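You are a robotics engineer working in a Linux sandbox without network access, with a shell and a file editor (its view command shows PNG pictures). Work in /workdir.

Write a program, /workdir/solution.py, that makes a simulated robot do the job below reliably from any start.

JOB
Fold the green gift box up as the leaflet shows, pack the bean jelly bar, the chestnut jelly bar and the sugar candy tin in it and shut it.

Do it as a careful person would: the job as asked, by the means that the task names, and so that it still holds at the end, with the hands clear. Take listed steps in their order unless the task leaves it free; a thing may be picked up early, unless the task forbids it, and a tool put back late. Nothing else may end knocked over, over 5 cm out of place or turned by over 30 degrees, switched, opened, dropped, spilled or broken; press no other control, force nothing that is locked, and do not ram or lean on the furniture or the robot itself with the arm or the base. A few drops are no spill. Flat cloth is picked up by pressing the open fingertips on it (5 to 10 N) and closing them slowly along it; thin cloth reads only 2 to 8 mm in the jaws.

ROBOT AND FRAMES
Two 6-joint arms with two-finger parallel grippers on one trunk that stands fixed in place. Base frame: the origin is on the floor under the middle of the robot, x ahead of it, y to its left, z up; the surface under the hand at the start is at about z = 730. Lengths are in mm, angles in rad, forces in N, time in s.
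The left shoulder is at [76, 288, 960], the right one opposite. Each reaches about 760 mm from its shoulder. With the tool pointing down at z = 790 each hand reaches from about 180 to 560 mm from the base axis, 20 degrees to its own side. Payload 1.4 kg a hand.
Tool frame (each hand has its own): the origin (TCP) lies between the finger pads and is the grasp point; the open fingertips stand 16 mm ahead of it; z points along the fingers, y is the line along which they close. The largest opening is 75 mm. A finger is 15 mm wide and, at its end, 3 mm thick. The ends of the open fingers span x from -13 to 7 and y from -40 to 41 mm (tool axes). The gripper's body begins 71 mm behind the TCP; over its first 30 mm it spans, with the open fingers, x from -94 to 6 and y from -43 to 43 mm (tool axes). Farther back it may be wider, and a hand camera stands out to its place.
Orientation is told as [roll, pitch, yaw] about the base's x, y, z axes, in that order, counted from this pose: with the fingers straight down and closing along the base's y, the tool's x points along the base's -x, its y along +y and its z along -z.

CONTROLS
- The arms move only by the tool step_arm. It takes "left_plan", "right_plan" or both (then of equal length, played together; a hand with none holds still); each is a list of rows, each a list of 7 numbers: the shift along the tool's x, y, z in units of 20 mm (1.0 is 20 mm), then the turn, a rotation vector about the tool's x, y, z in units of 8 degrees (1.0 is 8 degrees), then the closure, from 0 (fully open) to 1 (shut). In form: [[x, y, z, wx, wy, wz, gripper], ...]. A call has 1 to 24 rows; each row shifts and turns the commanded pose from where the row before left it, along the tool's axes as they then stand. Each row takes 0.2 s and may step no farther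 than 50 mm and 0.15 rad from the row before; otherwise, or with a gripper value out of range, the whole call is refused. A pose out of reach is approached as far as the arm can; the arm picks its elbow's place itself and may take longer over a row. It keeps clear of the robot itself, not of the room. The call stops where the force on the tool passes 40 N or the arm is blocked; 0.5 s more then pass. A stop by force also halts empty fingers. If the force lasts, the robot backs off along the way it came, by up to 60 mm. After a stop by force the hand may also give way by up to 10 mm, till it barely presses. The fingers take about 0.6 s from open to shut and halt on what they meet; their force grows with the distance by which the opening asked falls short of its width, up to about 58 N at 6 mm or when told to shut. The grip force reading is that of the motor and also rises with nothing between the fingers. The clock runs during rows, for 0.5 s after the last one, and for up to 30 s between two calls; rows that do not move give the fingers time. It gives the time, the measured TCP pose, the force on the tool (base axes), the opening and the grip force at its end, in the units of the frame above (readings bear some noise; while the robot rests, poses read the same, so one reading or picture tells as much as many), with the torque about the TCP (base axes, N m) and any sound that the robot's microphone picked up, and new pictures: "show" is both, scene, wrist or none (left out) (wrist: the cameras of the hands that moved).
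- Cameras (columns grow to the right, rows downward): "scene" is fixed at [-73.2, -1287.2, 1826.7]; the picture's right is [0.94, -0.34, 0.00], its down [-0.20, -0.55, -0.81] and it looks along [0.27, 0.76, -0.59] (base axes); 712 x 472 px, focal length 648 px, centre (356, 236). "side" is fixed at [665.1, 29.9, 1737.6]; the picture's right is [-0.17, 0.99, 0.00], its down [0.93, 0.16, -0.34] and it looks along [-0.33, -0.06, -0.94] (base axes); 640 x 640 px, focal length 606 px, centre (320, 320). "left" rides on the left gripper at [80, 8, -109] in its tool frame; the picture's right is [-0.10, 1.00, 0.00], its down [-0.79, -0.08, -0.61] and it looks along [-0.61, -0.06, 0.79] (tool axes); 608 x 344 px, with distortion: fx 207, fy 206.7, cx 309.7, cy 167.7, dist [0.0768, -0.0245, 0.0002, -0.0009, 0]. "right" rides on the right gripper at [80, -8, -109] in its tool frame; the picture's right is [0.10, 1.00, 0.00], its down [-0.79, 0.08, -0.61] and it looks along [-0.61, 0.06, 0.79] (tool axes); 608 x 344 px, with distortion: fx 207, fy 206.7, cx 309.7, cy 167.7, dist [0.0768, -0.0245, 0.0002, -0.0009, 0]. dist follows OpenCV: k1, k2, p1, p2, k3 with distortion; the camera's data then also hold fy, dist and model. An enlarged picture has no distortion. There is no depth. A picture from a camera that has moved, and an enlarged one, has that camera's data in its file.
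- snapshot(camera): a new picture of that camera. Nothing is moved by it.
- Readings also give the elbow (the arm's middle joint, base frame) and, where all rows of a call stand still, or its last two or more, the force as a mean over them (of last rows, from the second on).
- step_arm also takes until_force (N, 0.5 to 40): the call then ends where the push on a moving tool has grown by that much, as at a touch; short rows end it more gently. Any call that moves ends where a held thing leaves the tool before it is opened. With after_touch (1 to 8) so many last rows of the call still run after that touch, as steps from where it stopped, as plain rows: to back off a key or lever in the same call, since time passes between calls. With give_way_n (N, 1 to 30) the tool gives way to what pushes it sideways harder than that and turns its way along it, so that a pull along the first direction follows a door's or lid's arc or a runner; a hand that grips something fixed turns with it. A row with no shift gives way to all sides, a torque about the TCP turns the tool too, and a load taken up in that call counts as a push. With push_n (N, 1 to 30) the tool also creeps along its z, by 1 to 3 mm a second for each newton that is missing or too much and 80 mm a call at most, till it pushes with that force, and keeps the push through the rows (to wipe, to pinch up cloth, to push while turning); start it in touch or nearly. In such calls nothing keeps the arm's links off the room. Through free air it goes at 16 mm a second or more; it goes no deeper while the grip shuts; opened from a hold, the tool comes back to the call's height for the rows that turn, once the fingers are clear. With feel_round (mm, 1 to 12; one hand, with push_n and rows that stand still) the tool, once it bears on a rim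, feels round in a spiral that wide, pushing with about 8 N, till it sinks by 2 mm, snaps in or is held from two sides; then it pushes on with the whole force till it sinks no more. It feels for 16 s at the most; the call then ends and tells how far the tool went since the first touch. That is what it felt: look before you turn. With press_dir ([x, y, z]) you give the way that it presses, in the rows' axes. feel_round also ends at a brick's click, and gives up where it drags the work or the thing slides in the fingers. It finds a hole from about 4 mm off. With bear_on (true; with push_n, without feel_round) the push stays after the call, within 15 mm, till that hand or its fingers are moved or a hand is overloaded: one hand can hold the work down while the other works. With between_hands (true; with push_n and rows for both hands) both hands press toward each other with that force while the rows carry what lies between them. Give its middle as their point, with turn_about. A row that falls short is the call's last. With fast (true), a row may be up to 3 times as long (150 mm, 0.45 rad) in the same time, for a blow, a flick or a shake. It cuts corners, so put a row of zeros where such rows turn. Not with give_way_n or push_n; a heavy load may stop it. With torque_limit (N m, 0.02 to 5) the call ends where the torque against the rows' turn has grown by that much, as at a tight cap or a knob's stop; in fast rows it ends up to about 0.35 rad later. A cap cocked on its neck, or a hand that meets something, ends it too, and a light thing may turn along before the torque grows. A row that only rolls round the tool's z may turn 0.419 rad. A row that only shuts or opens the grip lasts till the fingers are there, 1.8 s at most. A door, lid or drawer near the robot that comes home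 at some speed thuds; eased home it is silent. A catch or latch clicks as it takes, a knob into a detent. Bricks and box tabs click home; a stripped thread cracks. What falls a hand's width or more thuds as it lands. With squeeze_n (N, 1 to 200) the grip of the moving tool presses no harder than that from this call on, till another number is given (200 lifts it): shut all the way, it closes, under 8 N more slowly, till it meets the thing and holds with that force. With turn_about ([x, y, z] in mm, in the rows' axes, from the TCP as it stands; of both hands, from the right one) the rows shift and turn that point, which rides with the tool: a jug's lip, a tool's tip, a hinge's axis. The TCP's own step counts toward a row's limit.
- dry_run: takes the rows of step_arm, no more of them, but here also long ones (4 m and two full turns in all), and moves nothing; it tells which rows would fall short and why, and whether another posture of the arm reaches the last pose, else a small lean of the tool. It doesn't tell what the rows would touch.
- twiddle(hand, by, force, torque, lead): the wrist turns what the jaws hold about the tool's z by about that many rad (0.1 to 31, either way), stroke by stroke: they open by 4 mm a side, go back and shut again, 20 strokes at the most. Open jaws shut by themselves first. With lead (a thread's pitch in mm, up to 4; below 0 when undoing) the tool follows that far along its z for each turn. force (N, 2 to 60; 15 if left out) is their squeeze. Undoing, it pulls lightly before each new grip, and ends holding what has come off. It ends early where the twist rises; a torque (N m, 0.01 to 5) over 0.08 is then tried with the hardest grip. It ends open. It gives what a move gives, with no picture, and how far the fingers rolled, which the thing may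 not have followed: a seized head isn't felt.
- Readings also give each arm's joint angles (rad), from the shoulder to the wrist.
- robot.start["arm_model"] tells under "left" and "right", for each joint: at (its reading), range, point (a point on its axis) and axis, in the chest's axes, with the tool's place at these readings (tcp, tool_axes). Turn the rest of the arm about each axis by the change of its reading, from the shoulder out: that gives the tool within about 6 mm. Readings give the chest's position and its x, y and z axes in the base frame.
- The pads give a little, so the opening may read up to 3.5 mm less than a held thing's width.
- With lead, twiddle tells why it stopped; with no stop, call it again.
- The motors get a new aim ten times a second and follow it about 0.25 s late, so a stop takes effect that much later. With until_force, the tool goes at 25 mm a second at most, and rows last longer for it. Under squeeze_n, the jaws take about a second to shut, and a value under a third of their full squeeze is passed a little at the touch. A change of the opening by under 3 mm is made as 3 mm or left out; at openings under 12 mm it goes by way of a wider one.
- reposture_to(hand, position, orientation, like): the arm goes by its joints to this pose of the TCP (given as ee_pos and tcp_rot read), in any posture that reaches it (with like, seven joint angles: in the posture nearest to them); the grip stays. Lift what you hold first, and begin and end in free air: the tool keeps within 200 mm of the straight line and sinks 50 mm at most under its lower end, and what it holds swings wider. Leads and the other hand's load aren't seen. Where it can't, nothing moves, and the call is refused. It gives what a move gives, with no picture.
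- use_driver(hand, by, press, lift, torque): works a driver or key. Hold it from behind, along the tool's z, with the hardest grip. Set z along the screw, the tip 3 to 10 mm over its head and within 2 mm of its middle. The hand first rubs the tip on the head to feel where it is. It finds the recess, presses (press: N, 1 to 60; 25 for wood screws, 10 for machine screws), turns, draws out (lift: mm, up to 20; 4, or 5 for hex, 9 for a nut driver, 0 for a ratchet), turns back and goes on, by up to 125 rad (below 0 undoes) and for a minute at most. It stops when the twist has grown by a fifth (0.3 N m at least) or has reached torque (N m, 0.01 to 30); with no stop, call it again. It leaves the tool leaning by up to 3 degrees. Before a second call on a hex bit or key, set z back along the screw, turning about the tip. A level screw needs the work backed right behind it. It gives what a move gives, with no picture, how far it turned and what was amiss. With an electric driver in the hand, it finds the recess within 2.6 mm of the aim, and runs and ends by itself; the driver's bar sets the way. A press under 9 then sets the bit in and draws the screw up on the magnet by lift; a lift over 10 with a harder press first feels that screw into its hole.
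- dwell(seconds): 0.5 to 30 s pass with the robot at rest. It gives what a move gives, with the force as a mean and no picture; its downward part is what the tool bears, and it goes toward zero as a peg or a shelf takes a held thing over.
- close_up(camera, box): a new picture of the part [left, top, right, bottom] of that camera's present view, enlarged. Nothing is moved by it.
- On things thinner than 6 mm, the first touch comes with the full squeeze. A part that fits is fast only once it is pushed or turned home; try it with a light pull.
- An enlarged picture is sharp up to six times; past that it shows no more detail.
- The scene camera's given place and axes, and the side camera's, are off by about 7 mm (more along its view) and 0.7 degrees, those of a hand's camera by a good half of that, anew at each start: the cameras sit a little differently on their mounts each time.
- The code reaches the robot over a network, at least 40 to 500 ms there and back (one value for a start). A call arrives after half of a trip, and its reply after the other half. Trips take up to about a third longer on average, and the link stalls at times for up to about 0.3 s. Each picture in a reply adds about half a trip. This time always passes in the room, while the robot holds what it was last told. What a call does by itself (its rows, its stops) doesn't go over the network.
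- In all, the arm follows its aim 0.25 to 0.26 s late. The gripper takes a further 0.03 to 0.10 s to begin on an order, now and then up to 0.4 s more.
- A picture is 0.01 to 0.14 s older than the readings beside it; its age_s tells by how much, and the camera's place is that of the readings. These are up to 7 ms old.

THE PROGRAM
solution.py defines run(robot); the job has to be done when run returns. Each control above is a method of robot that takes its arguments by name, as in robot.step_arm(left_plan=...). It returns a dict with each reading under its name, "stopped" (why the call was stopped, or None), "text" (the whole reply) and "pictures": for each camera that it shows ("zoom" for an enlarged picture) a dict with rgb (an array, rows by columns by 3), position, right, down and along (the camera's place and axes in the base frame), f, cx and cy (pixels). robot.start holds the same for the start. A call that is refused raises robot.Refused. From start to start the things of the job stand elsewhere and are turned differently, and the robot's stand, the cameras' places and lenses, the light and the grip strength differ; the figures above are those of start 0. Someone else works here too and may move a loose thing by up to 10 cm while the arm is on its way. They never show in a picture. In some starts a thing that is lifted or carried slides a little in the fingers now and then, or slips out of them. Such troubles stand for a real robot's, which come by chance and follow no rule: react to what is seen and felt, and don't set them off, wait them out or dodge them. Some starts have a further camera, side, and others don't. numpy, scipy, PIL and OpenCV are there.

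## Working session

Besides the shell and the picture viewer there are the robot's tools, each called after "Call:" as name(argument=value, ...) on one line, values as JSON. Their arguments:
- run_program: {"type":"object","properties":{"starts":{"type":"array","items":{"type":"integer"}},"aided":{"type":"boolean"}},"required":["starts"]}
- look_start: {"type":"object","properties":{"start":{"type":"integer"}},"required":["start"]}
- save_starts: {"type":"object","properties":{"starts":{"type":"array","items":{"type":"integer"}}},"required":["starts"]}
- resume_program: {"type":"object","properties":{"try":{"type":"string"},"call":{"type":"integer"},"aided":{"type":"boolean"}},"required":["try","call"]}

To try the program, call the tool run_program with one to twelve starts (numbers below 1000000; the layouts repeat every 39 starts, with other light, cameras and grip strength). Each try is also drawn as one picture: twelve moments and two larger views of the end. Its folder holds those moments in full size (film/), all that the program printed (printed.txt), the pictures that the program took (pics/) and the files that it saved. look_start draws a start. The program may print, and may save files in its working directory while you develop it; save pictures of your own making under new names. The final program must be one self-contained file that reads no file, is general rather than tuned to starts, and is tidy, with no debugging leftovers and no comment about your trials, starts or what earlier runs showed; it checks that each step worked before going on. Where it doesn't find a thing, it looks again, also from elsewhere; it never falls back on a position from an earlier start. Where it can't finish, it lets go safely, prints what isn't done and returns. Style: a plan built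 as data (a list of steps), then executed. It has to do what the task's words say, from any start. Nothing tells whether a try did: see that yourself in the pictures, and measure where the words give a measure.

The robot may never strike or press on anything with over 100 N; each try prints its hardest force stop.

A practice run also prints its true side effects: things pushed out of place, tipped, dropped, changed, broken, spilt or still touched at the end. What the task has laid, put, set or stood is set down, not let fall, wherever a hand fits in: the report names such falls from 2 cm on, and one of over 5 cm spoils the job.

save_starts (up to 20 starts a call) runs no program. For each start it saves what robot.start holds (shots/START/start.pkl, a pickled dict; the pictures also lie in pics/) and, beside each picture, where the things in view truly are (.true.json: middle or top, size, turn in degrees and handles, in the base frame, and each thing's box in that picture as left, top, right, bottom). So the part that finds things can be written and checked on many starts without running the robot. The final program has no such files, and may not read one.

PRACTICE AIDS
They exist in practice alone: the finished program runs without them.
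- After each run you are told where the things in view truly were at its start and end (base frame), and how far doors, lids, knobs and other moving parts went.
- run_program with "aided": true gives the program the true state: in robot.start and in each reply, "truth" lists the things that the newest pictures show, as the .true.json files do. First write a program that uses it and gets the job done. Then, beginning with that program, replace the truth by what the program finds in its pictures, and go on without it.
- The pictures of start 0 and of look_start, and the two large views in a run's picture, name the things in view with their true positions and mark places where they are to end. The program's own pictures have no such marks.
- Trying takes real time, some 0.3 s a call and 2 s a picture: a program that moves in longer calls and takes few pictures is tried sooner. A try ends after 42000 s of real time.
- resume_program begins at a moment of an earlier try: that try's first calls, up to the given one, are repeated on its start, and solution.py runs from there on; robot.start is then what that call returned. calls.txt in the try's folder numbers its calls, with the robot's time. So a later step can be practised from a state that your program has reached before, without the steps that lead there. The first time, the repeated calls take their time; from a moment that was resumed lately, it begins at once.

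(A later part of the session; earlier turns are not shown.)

```bash
cd /workdir && cat src/j_plan.py src/h_pack.py; cat mk.sh dev/all.py; ls dev; cat dev/harness.py 2>/dev/null
```

```text
# ---------------------------------------------------------------- the plan
# In the bench frame the box's left side is the far one, its right side the near one, and the lid lies to the right.

# After its action the box is measured from above that y, with guesses at how the folds have changed.
# A step that is not vital is passed over once its tries are spent.
Step = namedtuple("Step", "title done action y guesses tries vital", defaults=[None, (), 4, True])

FAR_SIDE = (Line("left", (81.5, 25), (1, 0), -90, 15), "left side", 41.2)
NEAR_SIDE = (Line("right", (-81.5, -25), (-1, 0), 90, 20), "right side", 41.2)
FAR_WING = (Line("right", (77, -170), (1, 0), 90, 15), "left lid wing", 33)
NEAR_WING = (Line("left", (-77, -156), (-1, 0), -90, 20), "right lid wing", 33)
FLAP = (Line("right", (28, -208.7), (0, -1), 0, 0), "lid flap", 32.6)
BACK_WALL = (Line("right", (15, -59.2), (0, -1), 0, 0), "back wall", 149.5)
FRONT_WALL = Line("left", (0, 59.1), (0, 1), 0, 0)
HANDLE = Line("left", (-82, 20), (-1, 0), -90, 15)


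def anywhere(name, low, high):
    return [{name: angle} for angle in range(low, high + 1, 4)]


ROLLED = [{"front wall": wall, "wall top": bend / 2, "inner wall": bend / 2}
          for wall, bend in [(90, 180), (90, 160), *product(range(10, 91, 10), range(0, 141, 20))]]
CLOSED = [{"back wall": wall, "lid": lid} for wall, lid in product(range(90, 29, -6), range(90, -1, -10))]


def tidy(station):
    return Step("move the sweets out of the way", call("way_clear", station), call("set_aside", station), tries=8, vital=False)


def lay(station, tolerance):
    return Step("lay the box within reach", call("stationed", station, tolerance), call("place", station, HANDLE),
                -45, tries=7, vital=False)


def loosen(flap, action, y):
    return Step(f"loosen the {flap[1]}", call("liftable", *flap), action, y, anywhere(flap[1], 0, 24))


def fold(name, least, action, y):
    return Step(f"fold the {name}", call("bent", name, least), action, y, anywhere(name, -16 * ("ear" in name), 116))


FIND_SWEETS = [Step(f"find the {name}", call("knows", name), call("seek", name)) for name in SWEETS]

# Each stage is a list of steps; the first of them that is not done is the next to be taken.
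PLAN = [
    [Step("find the box", call("surveyed"), call("survey"))],
    [*FIND_SWEETS, tidy(0), lay(0, 6)],
    [tidy(0), lay(0, 14),
     loosen(FAR_SIDE, call("heave", Line("right", (81.5, -12), (-1, 0), 90, 20), 204.2, (110, 12), 42, 7), 0),
     loosen(NEAR_SIDE, call("heave", Line("left", (-81.5, 12), (1, 0), -90, 3), 203.2, (-110, -12), 42, 4), 0),
     fold("left side", 80, call("sweep", *FAR_SIDE, 135, (0, -25), 148, 8), 0),
     fold("right side", 80, call("sweep", *NEAR_SIDE, 135, (0, 25), 148, 8), 0)],
    [tidy(0), lay(0, 14),
     *(fold(f"{side} {end} ear", 72, call("tuck", hand, f"{side} {end} ear", spot, 148, 6), 0)
       for end, hand, spot in (("front", "left", (0, -80)), ("back", "right", (0, 85))) for side in HANDS)],
    [tidy(0), lay(0, 14),
     Step("loosen the front wall", call("bent", "front wall", 5),
          call("rock", Line("right", (-82, -35), (-1, 0), 90, 30), "front wall", (-10, 76), 46), 0, anywhere("front wall", 0, 32)),
     fold("left side", 84, call("sweep", *FAR_SIDE, 40, (0, -35), 98), 0)._replace(tries=2, vital=False),
     fold("right side", 84, call("sweep", *NEAR_SIDE, 40, (0, 35), 98), 0)._replace(tries=2, vital=False),
     Step("roll the front wall in", call("rolled"), call("roll", FRONT_WALL, (0, -45)), 0, ROLLED),
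     Step("seat the tabs", call("seated"), call("seat", FRONT_WALL), 0, ROLLED)],
    [tidy(1), lay(1, 6)],
    [tidy(1), lay(1, 14),
     loosen(FAR_WING, call("heave", Line("left", (77, -156), (-1, 0), -90, 25), 187, (99, -182), 46, 6), -90),
     loosen(NEAR_WING, call("rock", Line("left", (53, -55.8), (0, 1), 0, 0), "right lid wing", (-100, -172), 48, 1), -90),
     fold("left lid wing", 88, call("sweep", *FAR_WING, 110, (-30, -125), 156, 8), -90),
     fold("right lid wing", 88, call("sweep", *NEAR_WING, 110, (15, -194), 152, 8), -90)],
    [tidy(1), lay(1, 14),
     Step("loosen the back wall", call("lid_lifted"),
          call("rock", Line("left", (-82, 30), (-1, 0), -90, 30), "back wall", (-5, -75), 48), -90, anywhere("back wall", 0, 24)),
     fold("lid flap", 52, call("sweep", *FLAP, 175, (-22, -152), 125, 3, 55, 40), -90)],
    [tidy(2), lay(2, 14),
     fold("back wall", 25, call("sweep", *BACK_WALL, 200, (-10, 10), 86, 3, 45, 35), 0)],
    [*FIND_SWEETS, *(Step(f"pack the {name}", call("packed", name), call("pack", name), tries=6) for name in SWEETS)],
    [Step("shut the box", call("is_shut"), call("shut", Line("right", (0, -59.2), (0, -1), 0, 0)), 0, CLOSED)],
]


def take(job, step):
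    """Act, then measure the result; a move that is cut short ends with the hands taken away."""
    for action in [step.action] + [call("watch", step.y, step.guesses)] * (step.y is not None):
        try:
            action(job)
        except Halted:
            job.let_go()


def complete(job, stage):
    """Work through a stage; returns the step that could not be done, if there is one."""
    tries = Counter()
    while True:
        step = next((step for step in stage if (step.vital or tries[step.title] < step.tries) and not step.done(job)), None)
        if step is None or tries[step.title] == step.tries:
            return step
        tries[step.title] += 1
        take(job, step)


def run(robot):
    job = Job(robot)
    failed = next(filter(None, (complete(job, stage) for stage in PLAN)), None)
    job.let_go()
    print(f"Not done: could not {failed.title}, nor do what follows." if failed else "The box is folded, packed and shut.")
# ---------------------------------------------------------------- moving the sweets

SQUEEZE = 4.5


def holding(pose, gap, pitch, offset, roll=0):
    """The aim with which the jaws stand astride a sweet."""
    return aim(pose, (offset - 3, 0, 4.5 + gap / 2 * abs(cis(roll).imag)), 0, (pitch, roll), gap)


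class Packer(Workplace):
    def obstacles(self, name):
        """Points over the card and the other sweets."""
        others = [carry(pose, SWEETS[other].shape) for other, pose in self.sweets.items() if other != name]
        return np.vstack([blank_cloud(self.box, self.folds)] + others)

    def hand_for(self, name):
        left, right = (np.linalg.norm(self.sweets[name][:2, 3] - SHOULDERS[hand]) for hand in HANDS)
        return "left" if left < max(right, 460) else "right"

    def grasp(self, hand, name, goal, period):
        """The easiest aims to take a sweet and to set it down at the goal, turned by any multiple of period."""
        sweet, obstacles = SWEETS[name], self.obstacles(name)
        tree = cKDTree(obstacles[obstacles[:, 2] > TABLE + 2 * CARD])

        def merit(pose, angle, gap, hold, roll=0):
            target = holding(pose @ frame(R=rz(angle)), sweet.width + gap, *hold, roll)
            points = carry(tool_frame(target), hand_cloud(target.gap))
            room = min(self.rig.room(hand, raised(target, height)) for height in (0, 55))
            clear = min(2 * tree.query(points, distance_upper_bound=9)[0].min() - 6, leaflet_gap(self.leaflet, points) - 10)
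            return min(room, clear, 8) - abs(roll) / 4 + gap / 8 - abs(wrap(yaw_of(pose) + angle)) / 60, target

        def pair(hold):
            take = best(merit(self.sweets[name], angle, gap, hold, roll) for angle in range(0, 360, sweet.period)
                        for gap, roll in ((24, 0), (12, 0), (24, -10), (24, 10), (24, -20), (24, 20)))
            put = best(merit(goal, angle, 7, hold) for angle in range(0, 360, period))
            return take[0] + put[0] - abs(hold[0]) / 8 - abs(hold[1]) / 4, take[1], put[1], hold

        offsets = (0, -20, 20) if sweet.shape is BAR else (0,)
        return best(map(pair, product((0, -12, -24, 15, 28), offsets)))[1:]

    def approach(self, hand, name, goal, period):
        """Bring the hand over a sweet and look again, till it lies as it was last seen."""
        self.park(OTHER[hand])
        for _ in range(4):
            above = raised(self.grasp(hand, name, goal, period)[0], 65)
            self.travel(**{hand: above._replace(gap=JAWS)})
            self.inspect(hand, name)
            take, put, hold = self.grasp(hand, name, goal, period)
            if np.linalg.norm((take.place - above.place)[:2]) < 15 and np.abs(take.axes - above.axes).max() < 0.6:
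                return take, put, hold
        raise Halted(f"the {name} does not lie still")

    def inspect(self, hand, name):
        pose = find_sweet([self.rig.view(hand)], SWEETS[name])
        if pose is None:
            del self.sweets[name]
            raise Halted(f"the {name} is not where it was")
        self.sweets[name] = pose

    def passage(self, hand, name, take, put, hold):
        """The lowest way over the table on which a held sweet and the hand pass all else."""
        sweet, obstacles = SWEETS[name], self.obstacles(name)
        load = np.vstack([hand_cloud(sweet.width), carry(inverse(tool_frame(holding(frame(), 0, *hold))), sweet.shape)])

        def route(vias):
            line = [take, *vias, put]
            swept = np.vstack([carry(tool_frame(blend(a, b, t)), load) for a, b in zip(line, line[1:]) for t in np.linspace(0, 1, 30)])
            lift = lift_needed(obstacles, swept) + 8
            path = [take] + [blend(a, b, t) for a, b in zip(line, line[1:]) for t in (0.35, 0.65, 1)]
            path = [self.rig.eased(hand, target._replace(place=target.place + lift * UP, gap=0)) for target in path]
            risk = max(max(0, self.front + 25 - via.place[0], -self.rig.room(hand, via)) for via in path)
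            length = sum(np.linalg.norm(b.place - a.place) for a, b in zip(line, line[1:]))
            return -lift - 10 * risk - length / 10, path

        start = carry(inverse(self.bench), take.place)[1]
        detours = [[self.at((x, y, take.place[2] - TABLE), yaw) for y in (max(start, -230), -40)]
                   for x, yaw in ((-140, 90), (130, 0)) if start < -60]
        return best(map(route, [[]] + detours))[1]

    def transfer(self, hand, name, goal, period):
        """Take a sweet lightly, carry it low and set it down at the goal."""
        take, put, hold = self.approach(hand, name, goal, period)
        take, put = self.rig.eased(hand, take), self.rig.eased(hand, put)
        path, width = self.passage(hand, name, take, put, hold), SWEETS[name].width
        self.move(70, **{hand: [raised(take, 30), take]})
        self.move(40, {"squeeze_n": SQUEEZE}, **{hand: [take._replace(gap=0)] * 4})
        if not -6 < self.rig.gap(hand) - width < 4:
            raise Halted(f"the {name} is not in the jaws")
        self.move(90, {"carrying": True}, **{hand: path})
        self.move(45, {"carrying": True}, **{hand: [put._replace(gap=0), put._replace(gap=0, force=-1.5 * UP)]})
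        self.move(60, **{hand: [put] * 3})
        self.move(80, {"squeeze_n": 200}, **{hand: [self.rig.eased(hand, raised(put, height)._replace(gap=gap))
                                                    for height, gap in ((55, put.gap), (75, JAWS))]})
        self.inspect(hand, name)

    def working_area(self, first):
        """A search tree of the table's points that the card and the fingers need from that station on."""
        poses = [level(self.box)] + self.stations[first:]
        points = [blank_cloud(pose, self.folds) for leg in zip(poses, poses[1:]) for pose in between(*leg)]
        points += [carry(pose, station.area) for pose, station in zip(poses[1:], STATIONS[first:])]
        return cKDTree(np.vstack(points)[:, :2])

    def in_the_way(self, first):
        area = self.working_area(first)
        return [name for name, pose in self.sweets.items() if area.query(carry(pose, SWEETS[name].shape)[:, :2])[0].min() < 12]

    def way_clear(self, first):
        return not self.in_the_way(first)

    def set_aside(self, first):
        """Move a sweet that lies in the way to the nearest free place."""
        name = self.in_the_way(first)[0]
        hand, radius = self.hand_for(name), np.linalg.norm(SWEETS[name].shape[:, :2], axis=1).max()
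        spots = corners(np.arange(max(self.front + radius + 15, 290), 640, 8),
                        np.arange(self.right + radius + 15, self.right + TABLE_WIDTH - 60, 8), [TABLE])
        others = [carry(pose, SWEETS[other].shape) for other, pose in self.sweets.items() if other != name]
        easel = [] if self.leaflet is None else [carry(self.leaflet, LEAFLET - (30, 0, 0))]
        trees = [self.working_area(first)] + [cKDTree(points[:, :2]) for points in others + easel]
        free = np.min([tree.query(spots[:, :2])[0] for tree in trees], 0) - radius
        stretch = np.maximum(np.linalg.norm(spots[:, :2] - SHOULDERS[hand], axis=1) - 440, 0)
        merit = 15 * np.minimum(free, 28) - stretch ** 2 / 20 - np.linalg.norm(spots - self.sweets[name][:3, 3], axis=1)
        self.transfer(hand, name, frame(spots[merit.argmax()]), 30)

    def pack(self, name):
        sweet = SWEETS[name]
        self.transfer(self.hand_for(name), name, self.bench @ frame(sweet.berth), sweet.period)

    def packed(self, name):
        """Whether that sweet was last seen within a few mm of its berth."""
        sweet = SWEETS[name]
        spread = np.abs(carry(inverse(self.bench) @ self.sweets[name], sweet.shape) - sweet.berth).max(0)
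        return (spread - sweet.shape.max(0))[:2].max() < 5.5


#!/bin/bash
# mk.sh dev/xN.py [ck.pkl]
{ cat src/[a-y]_*.py dev/harness.py; python3 - "$2" <<'PY'
import sys,base64,zlib,pickle
f=sys.argv[1]
print('CK=',repr(base64.b64encode(zlib.compress(open(f,'rb').read())) if f else None))
if f: print('resume at',f.split('/')[1],pickle.load(open(f,'rb'))[0],file=sys.stderr)
PY
cat $1; } > solution.py; python3 -m py_compile solution.py
def run(robot):
    stages(begin(robot))
all.py
clear.py
e1.py
e2.py
e3.py
e4.py
e5.py
ed.py
harness.py
lib0.py
load.py
mock.py
old_job.py
x1.py
x10.py
x11.py
x12.py
x13.py
x14.py
x15.py
x16.py
x17.py
x18.py
x19.py
x2.py
x20.py
x21.py
x3.py
x4.py
x5.py
x6.py
x7.py
x8.py
x9.py
x9a.py


# ---- dev harness
import pickle, base64, time, traceback
np.set_printoptions(precision=1,suppress=True,linewidth=200)
_log=open('log.txt','w')
def log(*a): print(*a,file=_log,flush=True)
SHORT={'left side':'LS','right side':'RS','left front ear':'LFE','right front ear':'RFE','left back ear':'LBE','right back ear':'RBE','front wall':'FW','wall top':'WT','inner wall':'IW','back wall':'BW','lid':'LID','lid flap':'FLAP','left lid wing':'LW','right lid wing':'RW'}
STD=('t:','stops so far','left_','right_','left joints','right joints','chest','truth','picture','Picture')
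ZOOM=False;JOB=None;ZOOMS=()
class Spy:
    n=0;truth={};fresh={}
    def __init__(s,r): s._r=r;s.start=r.start;s.Refused=r.Refused
    def __getattr__(s,k):
        def f(**kw):
            try: r=getattr(s._r,k)(**kw)
            except s.Refused as e: log('   !! refused',k,str(e)[:200]);raise
            if k!='dry_run': Spy.n+=1
            if k not in('snapshot','close_up'):
                for l in r['text'].split('\n'):
                    if not l.startswith(STD): log('   !!',Spy.n,l[:200])
            for t in r.get('truth') or []: Spy.truth[t['name']]=t;Spy.fresh[t['name']]=Spy.n
            return r
        return f
def show(views,fit):
    ims=[]
    fr=panel_frames(fit.box,fit.folds)
    for v,c in zip(views,fit.cameras):
        im=cv2.resize(np.clip(v.rgb*1.25,0,255).astype(np.uint8),None,fx=2,fy=2,interpolation=cv2.INTER_CUBIC);e=match_edges(v,c,fr,3)
        for q,o in zip(v.project(e.point),e.found&(abs(e.offset)<1.2)): cv2.circle(im,tuple(np.round(q*2+.5).astype(int)),1,(255,255,0) if o else (255,0,0),-1)
        cv2.putText(im,str(Spy.n),(210,30),0,1,(255,0,255),2);ims.append(im[:560,200:1016])
    cv2.imwrite(f'look_{Spy.n:03d}.jpg',np.hstack(ims)[...,::-1])
    tr=lambda n:Spy.truth['green gift box '+n]['now'] if Spy.fresh.get('green gift box '+n,-9)>=Spy.n-len(views) else None
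    b=Spy.truth.get('green gift box')
    log(f'  look {Spy.n} {fit.hits.sum()}/{fit.misses.sum()}',fit.box[:2,3].round(),round(yaw_of(fit.box)),b and f"d{(fit.box[:2,3]-b['centre'][:2]).round()}{wrap(yaw_of(fit.box)-b['yaw']-90):.0f} t{b['tilt']}",' '.join(f"{SHORT[n]}{a:.0f}"+(f"({tr(n):.0f})" if tr(n) is not None and abs(tr(n)-a)>2.5 else '') for n,a in fit.folds.items() if abs(a)>2.5 or abs(tr(n) or 0)>2.5))
def pack_views(views): return [{**v.__dict__,'rgb':np.clip(v.rgb+.5,0,255).astype(np.uint8),'excess':0,'green':0,'tints':0,'clear':v.clear>.99} for v in views]
_track=track_blank
def track_blank(views,box,folds,guesses):
    fit=_track(views,box,folds,guesses);show(views,fit)
    import gzip;pickle.dump((box,pack_views(views),{n:t for n,t in Spy.truth.items()},folds,guesses),gzip.open(f'v_{Spy.n:03d}.pkl','wb',1))
    return fit
def where(job,h):
    r=job.rig;a=r.aims[h];I=inverse(job.box)
    return f"{h[0]} at {carry(I,carry(r.tool(h),a.point)).round()} aim {carry(I,a.place).round()} f{(I[:3,:3]@a.force).round()} F{(I[:3,:3]@r.reply[h+'_contact_force']).round()} g{r.gap(h):.0f}"
_move=Workplace.move
def move(self,speed,options=None,**paths):
    _move(self,speed,options,**paths)
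    if speed<160:
        log('      .',Spy.n,' | '.join(where(self,h) for h in paths))
        if ZOOM: zoom(self)
Workplace.move=move
_inspect=Packer.inspect
def inspect(self,hand,name):
    v=Rig.view;got=[]
    Rig.view=lambda *a:got.append(v(*a)) or got[-1]
    try: _inspect(self,hand,name)
    finally:
        Rig.view=v;cv2.imwrite(f'look_{Spy.n:03d}.jpg',got[0].rgb[...,::-1])
    t=Spy.truth.get(name);p=self.sweets[name]
    log('  sweet',Spy.n,name[:5],p[:2,3].round(),round(yaw_of(p)),'bench',carry(inverse(self.bench),p[:3,3])[:2],t and (p[:2,3]-t['centre'][:2],round(wrap(yaw_of(p)-t['yaw'],180)),t['tilt'],t['centre'][2]))
Packer.inspect=inspect
_init=Halted.__init__
def _halt(s,*a): _init(s,*a);log('   HALT',Spy.n,*a)
Halted.__init__=_halt
_take=take
def take(job,step):
    global ZOOM
    log(f"> {step.title} @{Spy.n} t{job.rig.reply['t']:.0f}");ck(job);ZOOM=step.title.startswith(ZOOMS)
    _take(job,step)
    if step.title=='find the box' and job.box is not None:
        log('  table',job.front,job.right,'leaflet',job.leaflet is not None and (job.leaflet[:2,3],round(yaw_of(job.leaflet))),'box',job.box[:2,3].round(),round(yaw_of(job.box)),'stations',[p[:2,3] for p in job.stations],[p[:2,3].round() for p in job.sweets.values()])
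def ck(job):
    rig=dict(job.rig.__dict__)
    rig['arms']={h:dict(a.__dict__) for h,a in rig['arms'].items()};rig['aims']={h:tuple(a) for h,a in rig['aims'].items()};rig['reply']={k:v for k,v in rig['reply'].items() if k not in('pictures','truth')};rig.pop('robot')
    pickle.dump((Spy.n,rig,{k:v for k,v in job.__dict__.items() if k!='rig'}),open(f'ck_{Spy.n:03d}.pkl','wb'))
def begin(robot):
    if not CK: job=Job(Spy(robot));job.stage=0;return job
    import zlib
    Spy.n,rig,d=pickle.loads(zlib.decompress(base64.b64decode(CK)))
    sp=Spy(robot);sp.start=dict(rig['reply'],pictures={h:dict(position=[0,0,0],right=[1,0,0],down=[0,1,0],along=[0,0,1]) for h in HANDS})
    job=Job(sp);job.__dict__.update(d)
    for h,a in rig.pop('arms').items(): job.rig.arms[h].__dict__.update(a)
    rig['aims']={h:Aim(*a) for h,a in rig['aims'].items()};job.rig.__dict__.update(rig)
    if type(robot).__name__=='Mock': robot.attach(job)
    return job
def stages(job,last=99):
    try:
        for job.stage in range(job.stage,min(last+1,len(PLAN))):
            f=complete(job,PLAN[job.stage])
            if f: log('FAILED',f.title);print('FAILED',f.title);break
    except Exception: log(traceback.format_exc());print('CRASH')
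    ck(job);log(f"END @{Spy.n} t{job.rig.reply['t']:.0f}")
    if job.box is not None: zoom(job)
_cams={}
def zoom(job,cam='scene',at=(0,0,30),half=170):
    if cam not in _cams: _cams[cam]=View(job.rig.robot.snapshot(camera=cam)['pictures'][cam])
    v=_cams[cam];P=carry(job.box,at);uv=v.pixels(P);k=half*v.focal[0]/carry(inverse(v.camera),P)[2];H,W=v.clear.shape
    r=job.rig.robot.close_up(camera=cam,box=[int(max(0,uv[0]-k)),int(max(0,uv[1]-k*.7)),int(min(W,uv[0]+k)),int(min(H,uv[1]+k*.7))])
    im=r['pictures']['zoom']['rgb'][...,::-1].copy();cv2.putText(im,str(Spy.n),(10,30),0,1,(255,0,255),2);cv2.imwrite(f'look_{Spy.n:03d}.jpg',im)
    b=Spy.truth.get('green gift box')
    log('  zoom',Spy.n,b and (b['centre'],b['yaw']+90,b['tilt']),' '.join(f"{SHORT[n[15:]]}{t['now']:.0f}" for n,t in Spy.truth.items() if abs(t.get('now',0))>1.5 and Spy.fresh[n]==Spy.n))
ang=lambda n:Spy.truth['green gift box '+n]['now']
```

```bash
cd /workdir && cat src/e_scene.py; cat s.py m.sh l.sh w.sh dev/ed.py dev/load.py; ls runs | tail -8; ./s.py 070_start13
```

```text
# ---------------------------------------------------------------- seeing the sweets, the table and the leaflet

SWEET_HEIGHT = 18.0
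BAR = corners(np.linspace(-37, 37, 13), np.linspace(-15, 15, 5), (0, SWEET_HEIGHT))
TIN = np.vstack([corners((12, 23.5), [0], (0, SWEET_HEIGHT)) @ rz(angle) for angle in range(0, 360, 15)])
# A sweet looks the same when turned by its period; its berth is its place in the box, in the bench frame.
Sweet = namedtuple("Sweet", "shape width period tint levels berth")
SWEETS = {
    "bean jelly bar": Sweet(BAR, 30, 180, "red", (0.06, 0.14), (27, -23, CARD)),
    "chestnut jelly bar": Sweet(BAR, 30, 180, "yellow", (0.14, 0.25, 0.38), (27, 16, CARD)),
    "sugar candy tin": Sweet(TIN, 47, 30, "red", (0.03, 0.07), (-40, -4, CARD)),
}
COMPASS = np.array([rz(angle)[0, :2] for angle in range(0, 360, 10)])


def fit_outline(view, shape, outline):
    """The pose on the table in which a convex thing best fills that outline, and its misfit in mm."""
    extent = (outline @ COMPASS.T).max(0)
    ray = view.camera[:3, :3] @ view.rays((outline.min(0) + outline.max(0))[None] / 2)[0]
    depth = (TABLE + SWEET_HEIGHT / 2 - view.camera[2, 3]) / min(ray[2], -0.01)
    scale = depth / view.focal[0]
    if depth > 600 or not 35 < np.ptp(outline, axis=0).max() * scale < 170:
        return np.inf, None

    def residuals(x):
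        return np.r_[((view.pixels(carry(on_table(*x[:3]), shape)) @ COMPASS.T).max(0) + x[3] - extent) * scale, 3 * x[3]]

    x, y, _ = view.camera[:3, 3] + depth * ray
    yaw = min(range(0, 180, 15), key=lambda yaw: np.abs(residuals((x, y, yaw, 0))).sum())
    fit = least_squares(residuals, (x, y, yaw, 0), max_nfev=10)
    return np.sqrt(np.mean(fit.fun ** 2)), on_table(*fit.x[:3])


def sight_sweet(view, sweet):
    """The misfit and pose of each blob that shows whole, lies on the mat or the card and has the sweet's colour and shape."""
    found = []
    for threshold in sweet.levels:
        mask = cv2.morphologyEx((view.tints[sweet.tint] > threshold).astype(np.uint8), cv2.MORPH_CLOSE, np.ones((5, 5)))
        for contour in cv2.findContours(mask, cv2.RETR_EXTERNAL, cv2.CHAIN_APPROX_SIMPLE)[0]:
            hull = cv2.convexHull(contour)
            if cv2.contourArea(hull) < 120:
                continue
            outline = hull[:, 0].astype(float)
            around = outline[(outline @ COMPASS.T).argmax(0)] + 4 * COMPASS
            if sample(view.clear, around).min() > 0.99 and np.median(sample(view.tints["yellow"], around)) < 0.12:
                found.append(fit_outline(view, sweet.shape, outline))
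    return [(misfit, pose) for misfit, pose in found if misfit < 2.2]


def find_sweet(views, sweet):
    """The sweet's pose as the views show it best, or None."""
    found = [(misfit + np.linalg.norm(pose[:3, 3] - view.camera[:3, 3]) / 100, pose)
             for view in views for misfit, pose in sight_sweet(view, sweet)]
    return min(found, key=lambda entry: entry[0])[1] if found else None


TABLE_WIDTH, RIM = 900.0, 8.0


def find_table(views):
    """The x of the table's front edge and the y of its right one: there the grey mat gives way to wood."""
    wood, seen = 0, 1e-3
    for view in views:
        telling = view.clear * (view.rgb[..., 0] > 40) * (view.green < 0.08)
        wood += from_above(view, telling * np.clip(view.tints["yellow"] / 0.1 - 1, -1, 1), 0)
        seen += from_above(view, telling, 0)

    def edge(places, profile):
        return places[5 + np.correlate(profile, [1] * 5 + [-1] * 5).argmax()] - CELL / 2 - RIM

    wood, xs, ys = wood / seen, MAP_X[:, 0], MAP_Y[0]
    front = edge(xs, wood[xs < 480][:, np.abs(ys - 100) < 300].sum(1))
    return front, edge(ys, wood[np.abs(xs - front - 200) < 180][:, ys < -100].sum(0))


SLOPE = vec(np.cos(np.radians(60)), 0, np.sin(np.radians(60)))


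def on_leaflet(across, up):
    """A grid of points on the leaning leaflet, from the middle of its foot."""
    return np.array([s * SLOPE + (0, y, 0) for y in across for s in up])


LEAFLET = on_leaflet(range(-215, 216, 10), range(0, 311, 10))
DRAWINGS = np.vstack([on_leaflet((-135, -100, -65), (27, 50, 73)), on_leaflet((70, 105, 140), (48, 60)),
                      on_leaflet((145, 170), [223]), on_leaflet((-160, -130), [150])])
MARGINS = np.vstack([on_leaflet((-160, -40, 35, 175), (30, 70)), on_leaflet((-135, -100, -65, 70, 140), [97]),
                     on_leaflet((145, 170), [262]), on_leaflet((-160, -130), [185])])


def find_leaflet(views, box):
    """The frame of the leaflet's foot, from the pattern of its dark green drawings; None if no view shows it."""
    for view in views:
        view.hide(blank_cloud(box, FLAT), 5)
    feet = corners(np.arange(380, 900, 8), np.arange(-400, 640, 12), [TABLE])
    marks, signs = np.vstack([DRAWINGS, MARGINS]), np.r_[np.ones(len(DRAWINGS)), np.full(len(MARGINS), -1.5)]
    options = []
    for yaw in range(-20, 21, 4):
        points = feet[:, None] + marks @ rz(yaw).T
        scores = sum(sample((view.green > 0.13) * view.clear, view.pixels(points)) @ signs for view in views)
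        options.append((scores.max(), frame(feet[scores.argmax()], rz(yaw))))
    score, foot = max(options, key=lambda option: option[0])
    return foot if score > 14 else None


def leaflet_gap(foot, points):
    """How far these points keep from the leaflet's easel."""
    if foot is None:
        return np.inf
    x, y, z = carry(inverse(foot), points).T
    return np.max([z * SLOPE[0] - x * SLOPE[2], np.abs(y) - 215, z - 275], 0).min()


def map_cells(points):
    cells = np.round((points[:, :2] - (MAP_X[0, 0], MAP_Y[0, 0])) / CELL).astype(int)
    return tuple(np.clip(cells, 0, np.subtract(MAP_X.shape, 1)).T)


def lift_needed(obstacles, points):
    """How far the points have to be raised to pass over the obstacles."""
    relief = np.full(MAP_X.shape, TABLE)
    np.maximum.at(relief, map_cells(obstacles), obstacles[:, 2])
    return (cv2.dilate(relief, np.ones((5, 5)))[map_cells(points)] - points[:, 2]).max()


#!/usr/bin/env python3
# s.py DIR [from call] [to call]: compact log; one line per step, only angles that changed or disagree anew
import sys,re
lo,hi=(list(map(int,sys.argv[2:]))+[0,9999][len(sys.argv)-2:])[:2]
prev={};out=[];n=0
for l in open(f'/workdir/runs/{sys.argv[1]}/log.txt'):
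    l=l.rstrip()
    if l.startswith('      .'): continue
    l=re.sub(r'\.0?([], )])',r'\1',l.replace('array',''));l=re.sub(r' +',' ',l).replace('[ ','[').replace('([','[').replace('])',']').strip()
    if l.startswith('>'):
        n=int(re.search(r'@(\d+)',l)[1]);l='\n'+re.sub(r' t\d+$','',l[2:]).replace(' the','').replace(' box within reach','').replace('move sweets out of way','aside')
    elif l.startswith('look'):
        t=l.split();keep=[]
        for w in t[1:]:
            m=re.fullmatch(r'([A-Z]+)(-?\d+)(?:\((-?\d+)\))?',w)
            if m:
                v=(int(m[2]),int(m[3] or m[2]));p=prev.get(m[1],(0,0))
                if max(abs(v[0]-p[0]),abs(v[1]-p[1]))<4: continue
                prev[m[1]]=v
            keep.append(w)
        l=' |'+re.sub(r' d\[.*?\]-?[01] t0','',' '.join(keep))
    else: l=' '+re.sub(r'out of reach, approached as far as the arm can: |; the commanded pose is now the measured one','',l)[:150]
    if lo<=n<=hi: out.append(l)
print(sys.argv[1],''.join(out))
#!/bin/bash
# m.sh DIR from to [l|r] : move lines
awk -v a=$2 -v b=$3 '($1=="."||$1=="!!"||$1=="zoom") && $2>=a && $2<=b' runs/$1/log.txt | { if [ -n "$4" ]; then o=$([ $4 = l ] && echo r || echo l); sed -E "s/(\| )?$o at [^|]*\|?//"; else cat; fi; } | sed -E 's/^ +\. //; s/\.([] ])/\1/g; s/-0([] ])/0\1/g; s/\[ +/[/g; s/ +/ /g' | grep -v '^[0-9]* *$' | cut -c1-170
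#!/bin/bash
# l.sh DIR [panels to hide, e.g. 'LFE|RFE'] ; V=1 shows moves too
{ [ -n "$V" ] && cat runs/$1/log.txt || grep -v '^      \.' runs/$1/log.txt; } | sed -E "s/ (${2:-XX})-?[0-9]+(\(-?[0-9]+\))?//g; s/\.0([],])/\1/g; s/\.([] ,])/\1/g; s/array//g; s/\[ +/[/g; s/([^ ]) +/\1 /g"
#!/bin/bash
# w.sh cols width n1 n2 ... : montage of look_N.jpg of the latest run (or $R)
d=${R:-$(ls -d runs/* | tail -1)}; c=$1; w=$2; shift; shift
python3 - $d $c $w "$@" <<'PY'
import sys,glob,cv2,numpy as np
d,c,w=sys.argv[1],int(sys.argv[2]),int(sys.argv[3])
fs=[f'{d}/look_{int(n):03d}.jpg' for n in sys.argv[4:]] or sorted(glob.glob(d+'/look_*.jpg'))
ims=[]
for f in fs:
    i=cv2.imread(f);ims+=np.hsplit(i,i.shape[1]//816) if i.shape[1]%816==0 else [i]
ims=[cv2.resize(i,(w,int(w*.69)),interpolation=cv2.INTER_AREA) for i in ims]
while len(ims)%c: ims.append(ims[0]*0)
cv2.imwrite('tmp/a.png',np.vstack([np.hstack(ims[i:i+c]) for i in range(0,len(ims),c)]))
PY
def sub(f,*pairs):
    import glob
    p=glob.glob(f'/workdir/src/{f}*.py')[0] if '/' not in f else '/workdir/'+f;s=open(p).read()
    for a,b in zip(pairs[::2],pairs[1::2]):
        if isinstance(a,tuple):
            assert s.count(a[0])==1,(s.count(a[0]),a[0]);i=s.index(a[0]);j=s.index(a[1],i+1) if a[1] else len(s);s=s[:i]+b+s[j:]
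        else:
            assert s.count(a)==1,(s.count(a),a);s=s.replace(a,b)
    open(p,'w').write(s)
import pickle,glob,os,sys,time
os.chdir('/workdir')
exec(''.join(open(f).read() for f in sorted(glob.glob('/workdir/src/[a-y]_*.py'))))
np.set_printoptions(precision=1,suppress=True,linewidth=200)
log=print
def load(path):
    box,vs,truth=pickle.load(open(path,'rb'))[:3];views=[]
    for d in vs:
        v=View.__new__(View);v.__dict__.update(d);v.rgb=balanced(v.rgb.astype(np.float32));red,green,blue=cv2.split(v.rgb);v.excess,v.green=green-red,contrast(green,red);v.tints={'red':contrast((red+blue)/2,green),'yellow':contrast(np.minimum(red,green),blue)};views.append(v)
    return box,views,truth
def mont(ims,c,name='tmp/a.png'):
    ims=[np.clip(i,0,255).astype(np.uint8) for i in ims]
    while len(ims)%c: ims.append(ims[0]*0)
    cv2.imwrite(name,np.vstack([np.hstack(ims[i:i+c]) for i in range(0,len(ims),c)])[...,::-1])
STARTS=[0,2,3,4,5,7,9,10,11,13,16,18]
069_start4
069_start5
069_start7
069_start9
070_start13
070_start16
070_start18
070_start7
070_start13 
find box @0 table 194 -246 leaflet ([588, 416], 8) box [372 135] -26 stations [[386, 76], [418, 92], [418, 92]] [[380, 411], [313, 319], [449, -86]]
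aside @26 sweet 29 sugar [449 -83] 106 bench [-161.3 -164.8] ([-1.3, 4 ], -66, 0, 739) sweet 36 sugar [522 -199] 121 bench [-232.9 -281.5] ([0.7, 4.1], -65, 0, 739)
lay @36 |43 558/7 [382 82] -63
lay @43 |50 563/5 [386 78] -69
lay @50 |57 563/6 [386 78] -71
lay @57 |64 563/6 [386 78] -71
lay @64 |71 564/4 [386 78] -71
lay @71 |78 563/4 [386 77] -72
lay @78 |85 560/6 [387 77] -72
loosen left side @85 |94 601/10 [388 78] -72 LS12
loosen right side @94 |103 571/9 [387 78] -72 RS14
fold left side @103 |125 553/9 [388 79] -72 LS83
fold right side @125 |150 520/53 [389 79] -72 RS86 RFE-1(-10) RBE-2(-10)
fold left front ear @150 |160 549/67 [388 79] -72 LS78 LFE88 RBE-6(-10)
fold right front ear @160 |170 618/34 [389 79] -72 RS82 RFE85
fold left back ear @170 |180 604/40 [389 78] -72 LS74 LBE72(87)
fold right back ear @180 |190 627/37 [389 78] -72 RBE85
loosen front wall @190 |203 592/52 [389 76] -73 FW10 RS86 RBE82(74)
fold left side @203 |212 608/43 [389 76] -73 LS84 RBE78(74)
fold left side @212 |221 608/42 [389 77] -73
roll front wall in @221 !! 238 heard: click, click |250 347/57 [424 86] -73 FW91 WT43(93) IW42(86) LS89 RFE85(90) RBE73
lay @250 |260 404/70 [387 77] -76 RS91
roll front wall in @260 |284 381/22 [391 76] -76 WT80(95) IW80(84)
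lay @284 |294 374/65 [417 91] -103
loosen left lid wing @294 |303 413/63 [419 91] -104 FW87 LW15
loosen right lid wing @303 |316 410/62 [418 91] -103 RW13
fold left lid wing @316 |332 411/67 [419 91] -103 LW92
fold right lid wing @332 |350 411/72 [418 92] -103 LBE77(87) RW52
fold right lid wing @350 |364 387/79 [418 92] -103 LBE81(87) RW93
loosen back wall @364 |377 395/81 [418 92] -103 WT80(90) IW79(89) LID5 LBE85
fold lid flap @377 |389 346/80 [417 93] -103 FLAP74(70)
fold back wall @389 |402 279/98 [417 94] -102 BW11(1) LID12(25)
fold back wall @402 |415 256/95 [417 97] -102
fold back wall @415 |428 261/78 [418 97] -102 LID18(30)
fold back wall @428 |441 273/63 [417 97] -102 LID22(31) FAILED fold the back wall END @441 t1136 zoom 443 [422, 92, 731], 257, 0) FW89 WT90 IW89 LFE90 RFE90 RS89 BW2 LBE87 LW91 LID31 FLAP70
```

View /workdir/start0/pics/000_scene.png

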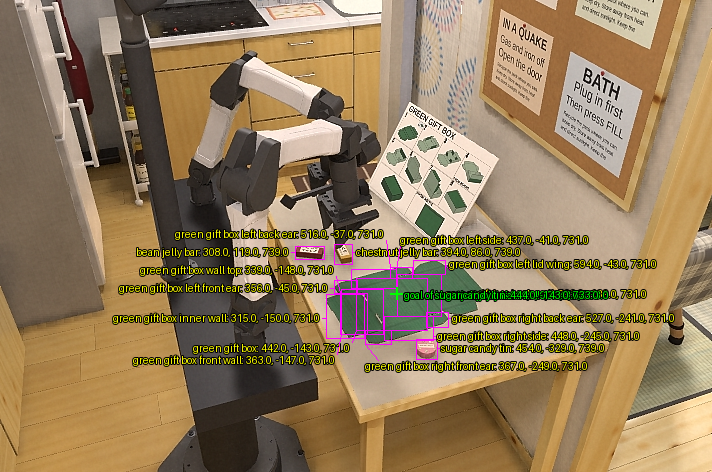

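```bash
cd /workdir && R=runs/070_start13 ./w.sh 2 816 250 402; ./s.py 070_start7 180 999; ./s.py 070_start16 150 999; ./s.py 070_start18 150 999; ./m.sh 070_start13 389 402
```

```text
070_start7 
fold right front ear @183 |193 588/57 [392 76] -76 RS82 RFE84
fold left back ear @193 |203 572/61 [392 75] -76 LBE88
fold right back ear @203 |213 590/50 [392 76] -76 RBE84
loosen front wall @213 |226 564/73 [392 75] -76 FW12 RS87 RBE83(68)
fold left side @226 |235 576/66 [392 76] -76 LS85
roll front wall in @235 !! 242 stopped in row 9 (left hand): the held thing left the tool !! 257 heard: click, click |266 390/69 [437 85] -75 FW90 WT50(94) IW49(85) LS91 RFE84(90)
lay @266 |276 424/95 [390 76] -75 RS91 RBE78(68)
roll front wall in @276 |300 439/54 [394 75] -76
roll front wall in @300 |324 423/39 [398 75] -76 WT90(94) IW90(85) RBE73(70)
lay @324 |334 359/29 [419 93] -103
loosen left lid wing @334 |343 425/48 [423 94] -104 LW16 RBE69
loosen right lid wing @343 |356 418/48 [423 94] -103 FW86(89) RW12
fold left lid wing @356 |373 411/54 [423 94] -103 LW100
fold right lid wing @373 |390 414/60 [423 95] -103 RW55
fold right lid wing @390 |403 390/70 [423 95] -103 RW92
loosen back wall @403 |416 383/70 [425 95] -104 WT89 IW89 LID5(8)
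fold lid flap @416 |429 318/92 [424 95] -103 FLAP78(72)
fold back wall @429 |442 251/137 [424 97] -104 BW12(0) LID8(27) RBE74
fold back wall @442 |455 257/100 [425 100] -103 LID12(32)
fold back wall @455 |468 261/111 [425 100] -103
fold back wall @468 |481 267/102 [425 100] -103 LID17(35) RW88 FAILED fold the back wall END @481 t1264 zoom 483 [420, 102, 731], 257, 0) RFE90 FW89 WT89 IW90 LS91 LID35 LFE90 FLAP73 LBE88 LW98
070_start16 
fold left front ear @169 |179 505/77 [377 -36] -71 LS77 LFE87
fold right front ear @179 |189 615/49 [377 -35] -71 RS82 RFE84 RBE-10
fold left back ear @189 |199 623/52 [377 -35] -71 LBE86
fold right back ear @199 |209 573/55 [377 -35] -71 RBE86
loosen front wall @209 |222 576/52 [377 -35] -72 FW9 RS87 RW4
fold left side @222 |231 588/43 [377 -35] -72 LS84
fold left side @231 |241 592/40 [377 -35] -72
roll front wall in @241 !! 247 stopped in row 22 (left hand): the held thing left the tool !! 261 heard: click, click |273 403/68 [379 -33] -70 FW83(89) WT49(91) IW49(88) LS89 RS91 RFE84(90)
roll front wall in @273 |297 392/75 [383 -33] -70
aside @297 sweet 300 sugar [543 -260] 120 bench [71.5 -268.3] ([-9.9, -0.1], 29, 0, 739) sweet 307 sugar [569 -259] 124 bench [96.4 -276.7] ([-9.7, 0.7], 33, 0, 739)
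roll front wall in @307 |331 381/81 [425 -16] -69 FW90
lay @331 |341 431/62 [375 -36] -75
roll front wall in @341 |365 351/72 [417 -21] -75
lay @365 |375 437/53 [374 -37] -75 FAILED roll the front wall in END @375 t1001 zoom 377 [386, -38, 732], -76, 0) LFE90 LS89 RBE88 RS90 LBE87 FW89 WT92 RFE90 IW87
070_start18 
fold left front ear @152 |162 509/69 [419 76] -72 LS79 LFE88
fold right front ear @162 |172 549/40 [419 77] -72 RS82 RFE88
fold left back ear @172 |182 535/45 [419 75] -72 LS75 LBE72(87)
fold right back ear @182 |192 568/43 [419 76] -72 RBE85
loosen front wall @192 |205 535/67 [420 74] -73 FW12 RS87 RBE84(59)
fold left side @205 |214 531/72 [420 76] -72 LS85
roll front wall in @214 !! 220 stopped in row 23 (left hand): the held thing left the tool !! 240 heard: click, click |251 380/66 [464 92] -72 FW89 WT49(80) IW49(99) LS89
lay @251 |261 384/99 [412 78] -75
roll front wall in @261 |285 349/73 [443 85] -75 WT49(91) IW49(88)
lay @285 |295 375/98 [411 77] -75
roll front wall in @295 |319 353/71 [444 84] -75
lay @319 |329 371/90 [412 77] -75
roll front wall in @329 |353 379/66 [450 84] -75
lay @353 |363 391/104 [411 78] -75 FAILED roll the front wall in END @363 t950 zoom 365 [410, 76, 732], -76, 0) RFE90 IW87 WT92 FW89 RS90 LFE90 RBE59 LS90 LBE87
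391 l at [-9 -14 1] aim [-10 -10 3] f[0 0 -16] F[1 1 17] g0
392 r at [218 17 2] aim [213 15 4] f[0 0 -2] F[3 2 2] g35 | l at [-9 -14 1] aim [-10 -10 3] f[0 0 -16] F[0 1 16] g0
393 r at [185 18 46] aim [186 15 42] f[-1 0 1] F[1 1 -1] g35 | l at [-9 -14 1] aim [-10 -10 3] f[0 0 -16] F[-1 0 18] g0
394 r at [159 18 90] aim [158 15 88] f[-1 0 1] F[1 0 -3] g35 | l at [-9 -14 1] aim [-10 -10 3] f[0 0 -16] F[0 0 18] g0
395 r at [118 19 124] aim [120 15 118] f[-1 0 0] F[0 2 1] g35 | l at [-9 -14 1] aim [-10 -10 3] f[1 0 -16] F[-1 0 17] g0
396 r at [63 19 138] aim [70 15 132] f[-1 0 0] F[2 -1 -1] g35 | l at [-9 -14 1] aim [-10 -10 3] f[1 0 -16] F[-1 0 18] g0
398 r at [137 18 166] aim [138 15 165] f[0 0 0] F[0 -1 -2] g35 | l at [-10 -14 1] aim [-10 -10 3] f[0 0 -16] F[1 1 17] g0
399 l at [-8 -10 17] aim [-10 -10 17] f[0 0 0] F[0 1 -1] g0
```

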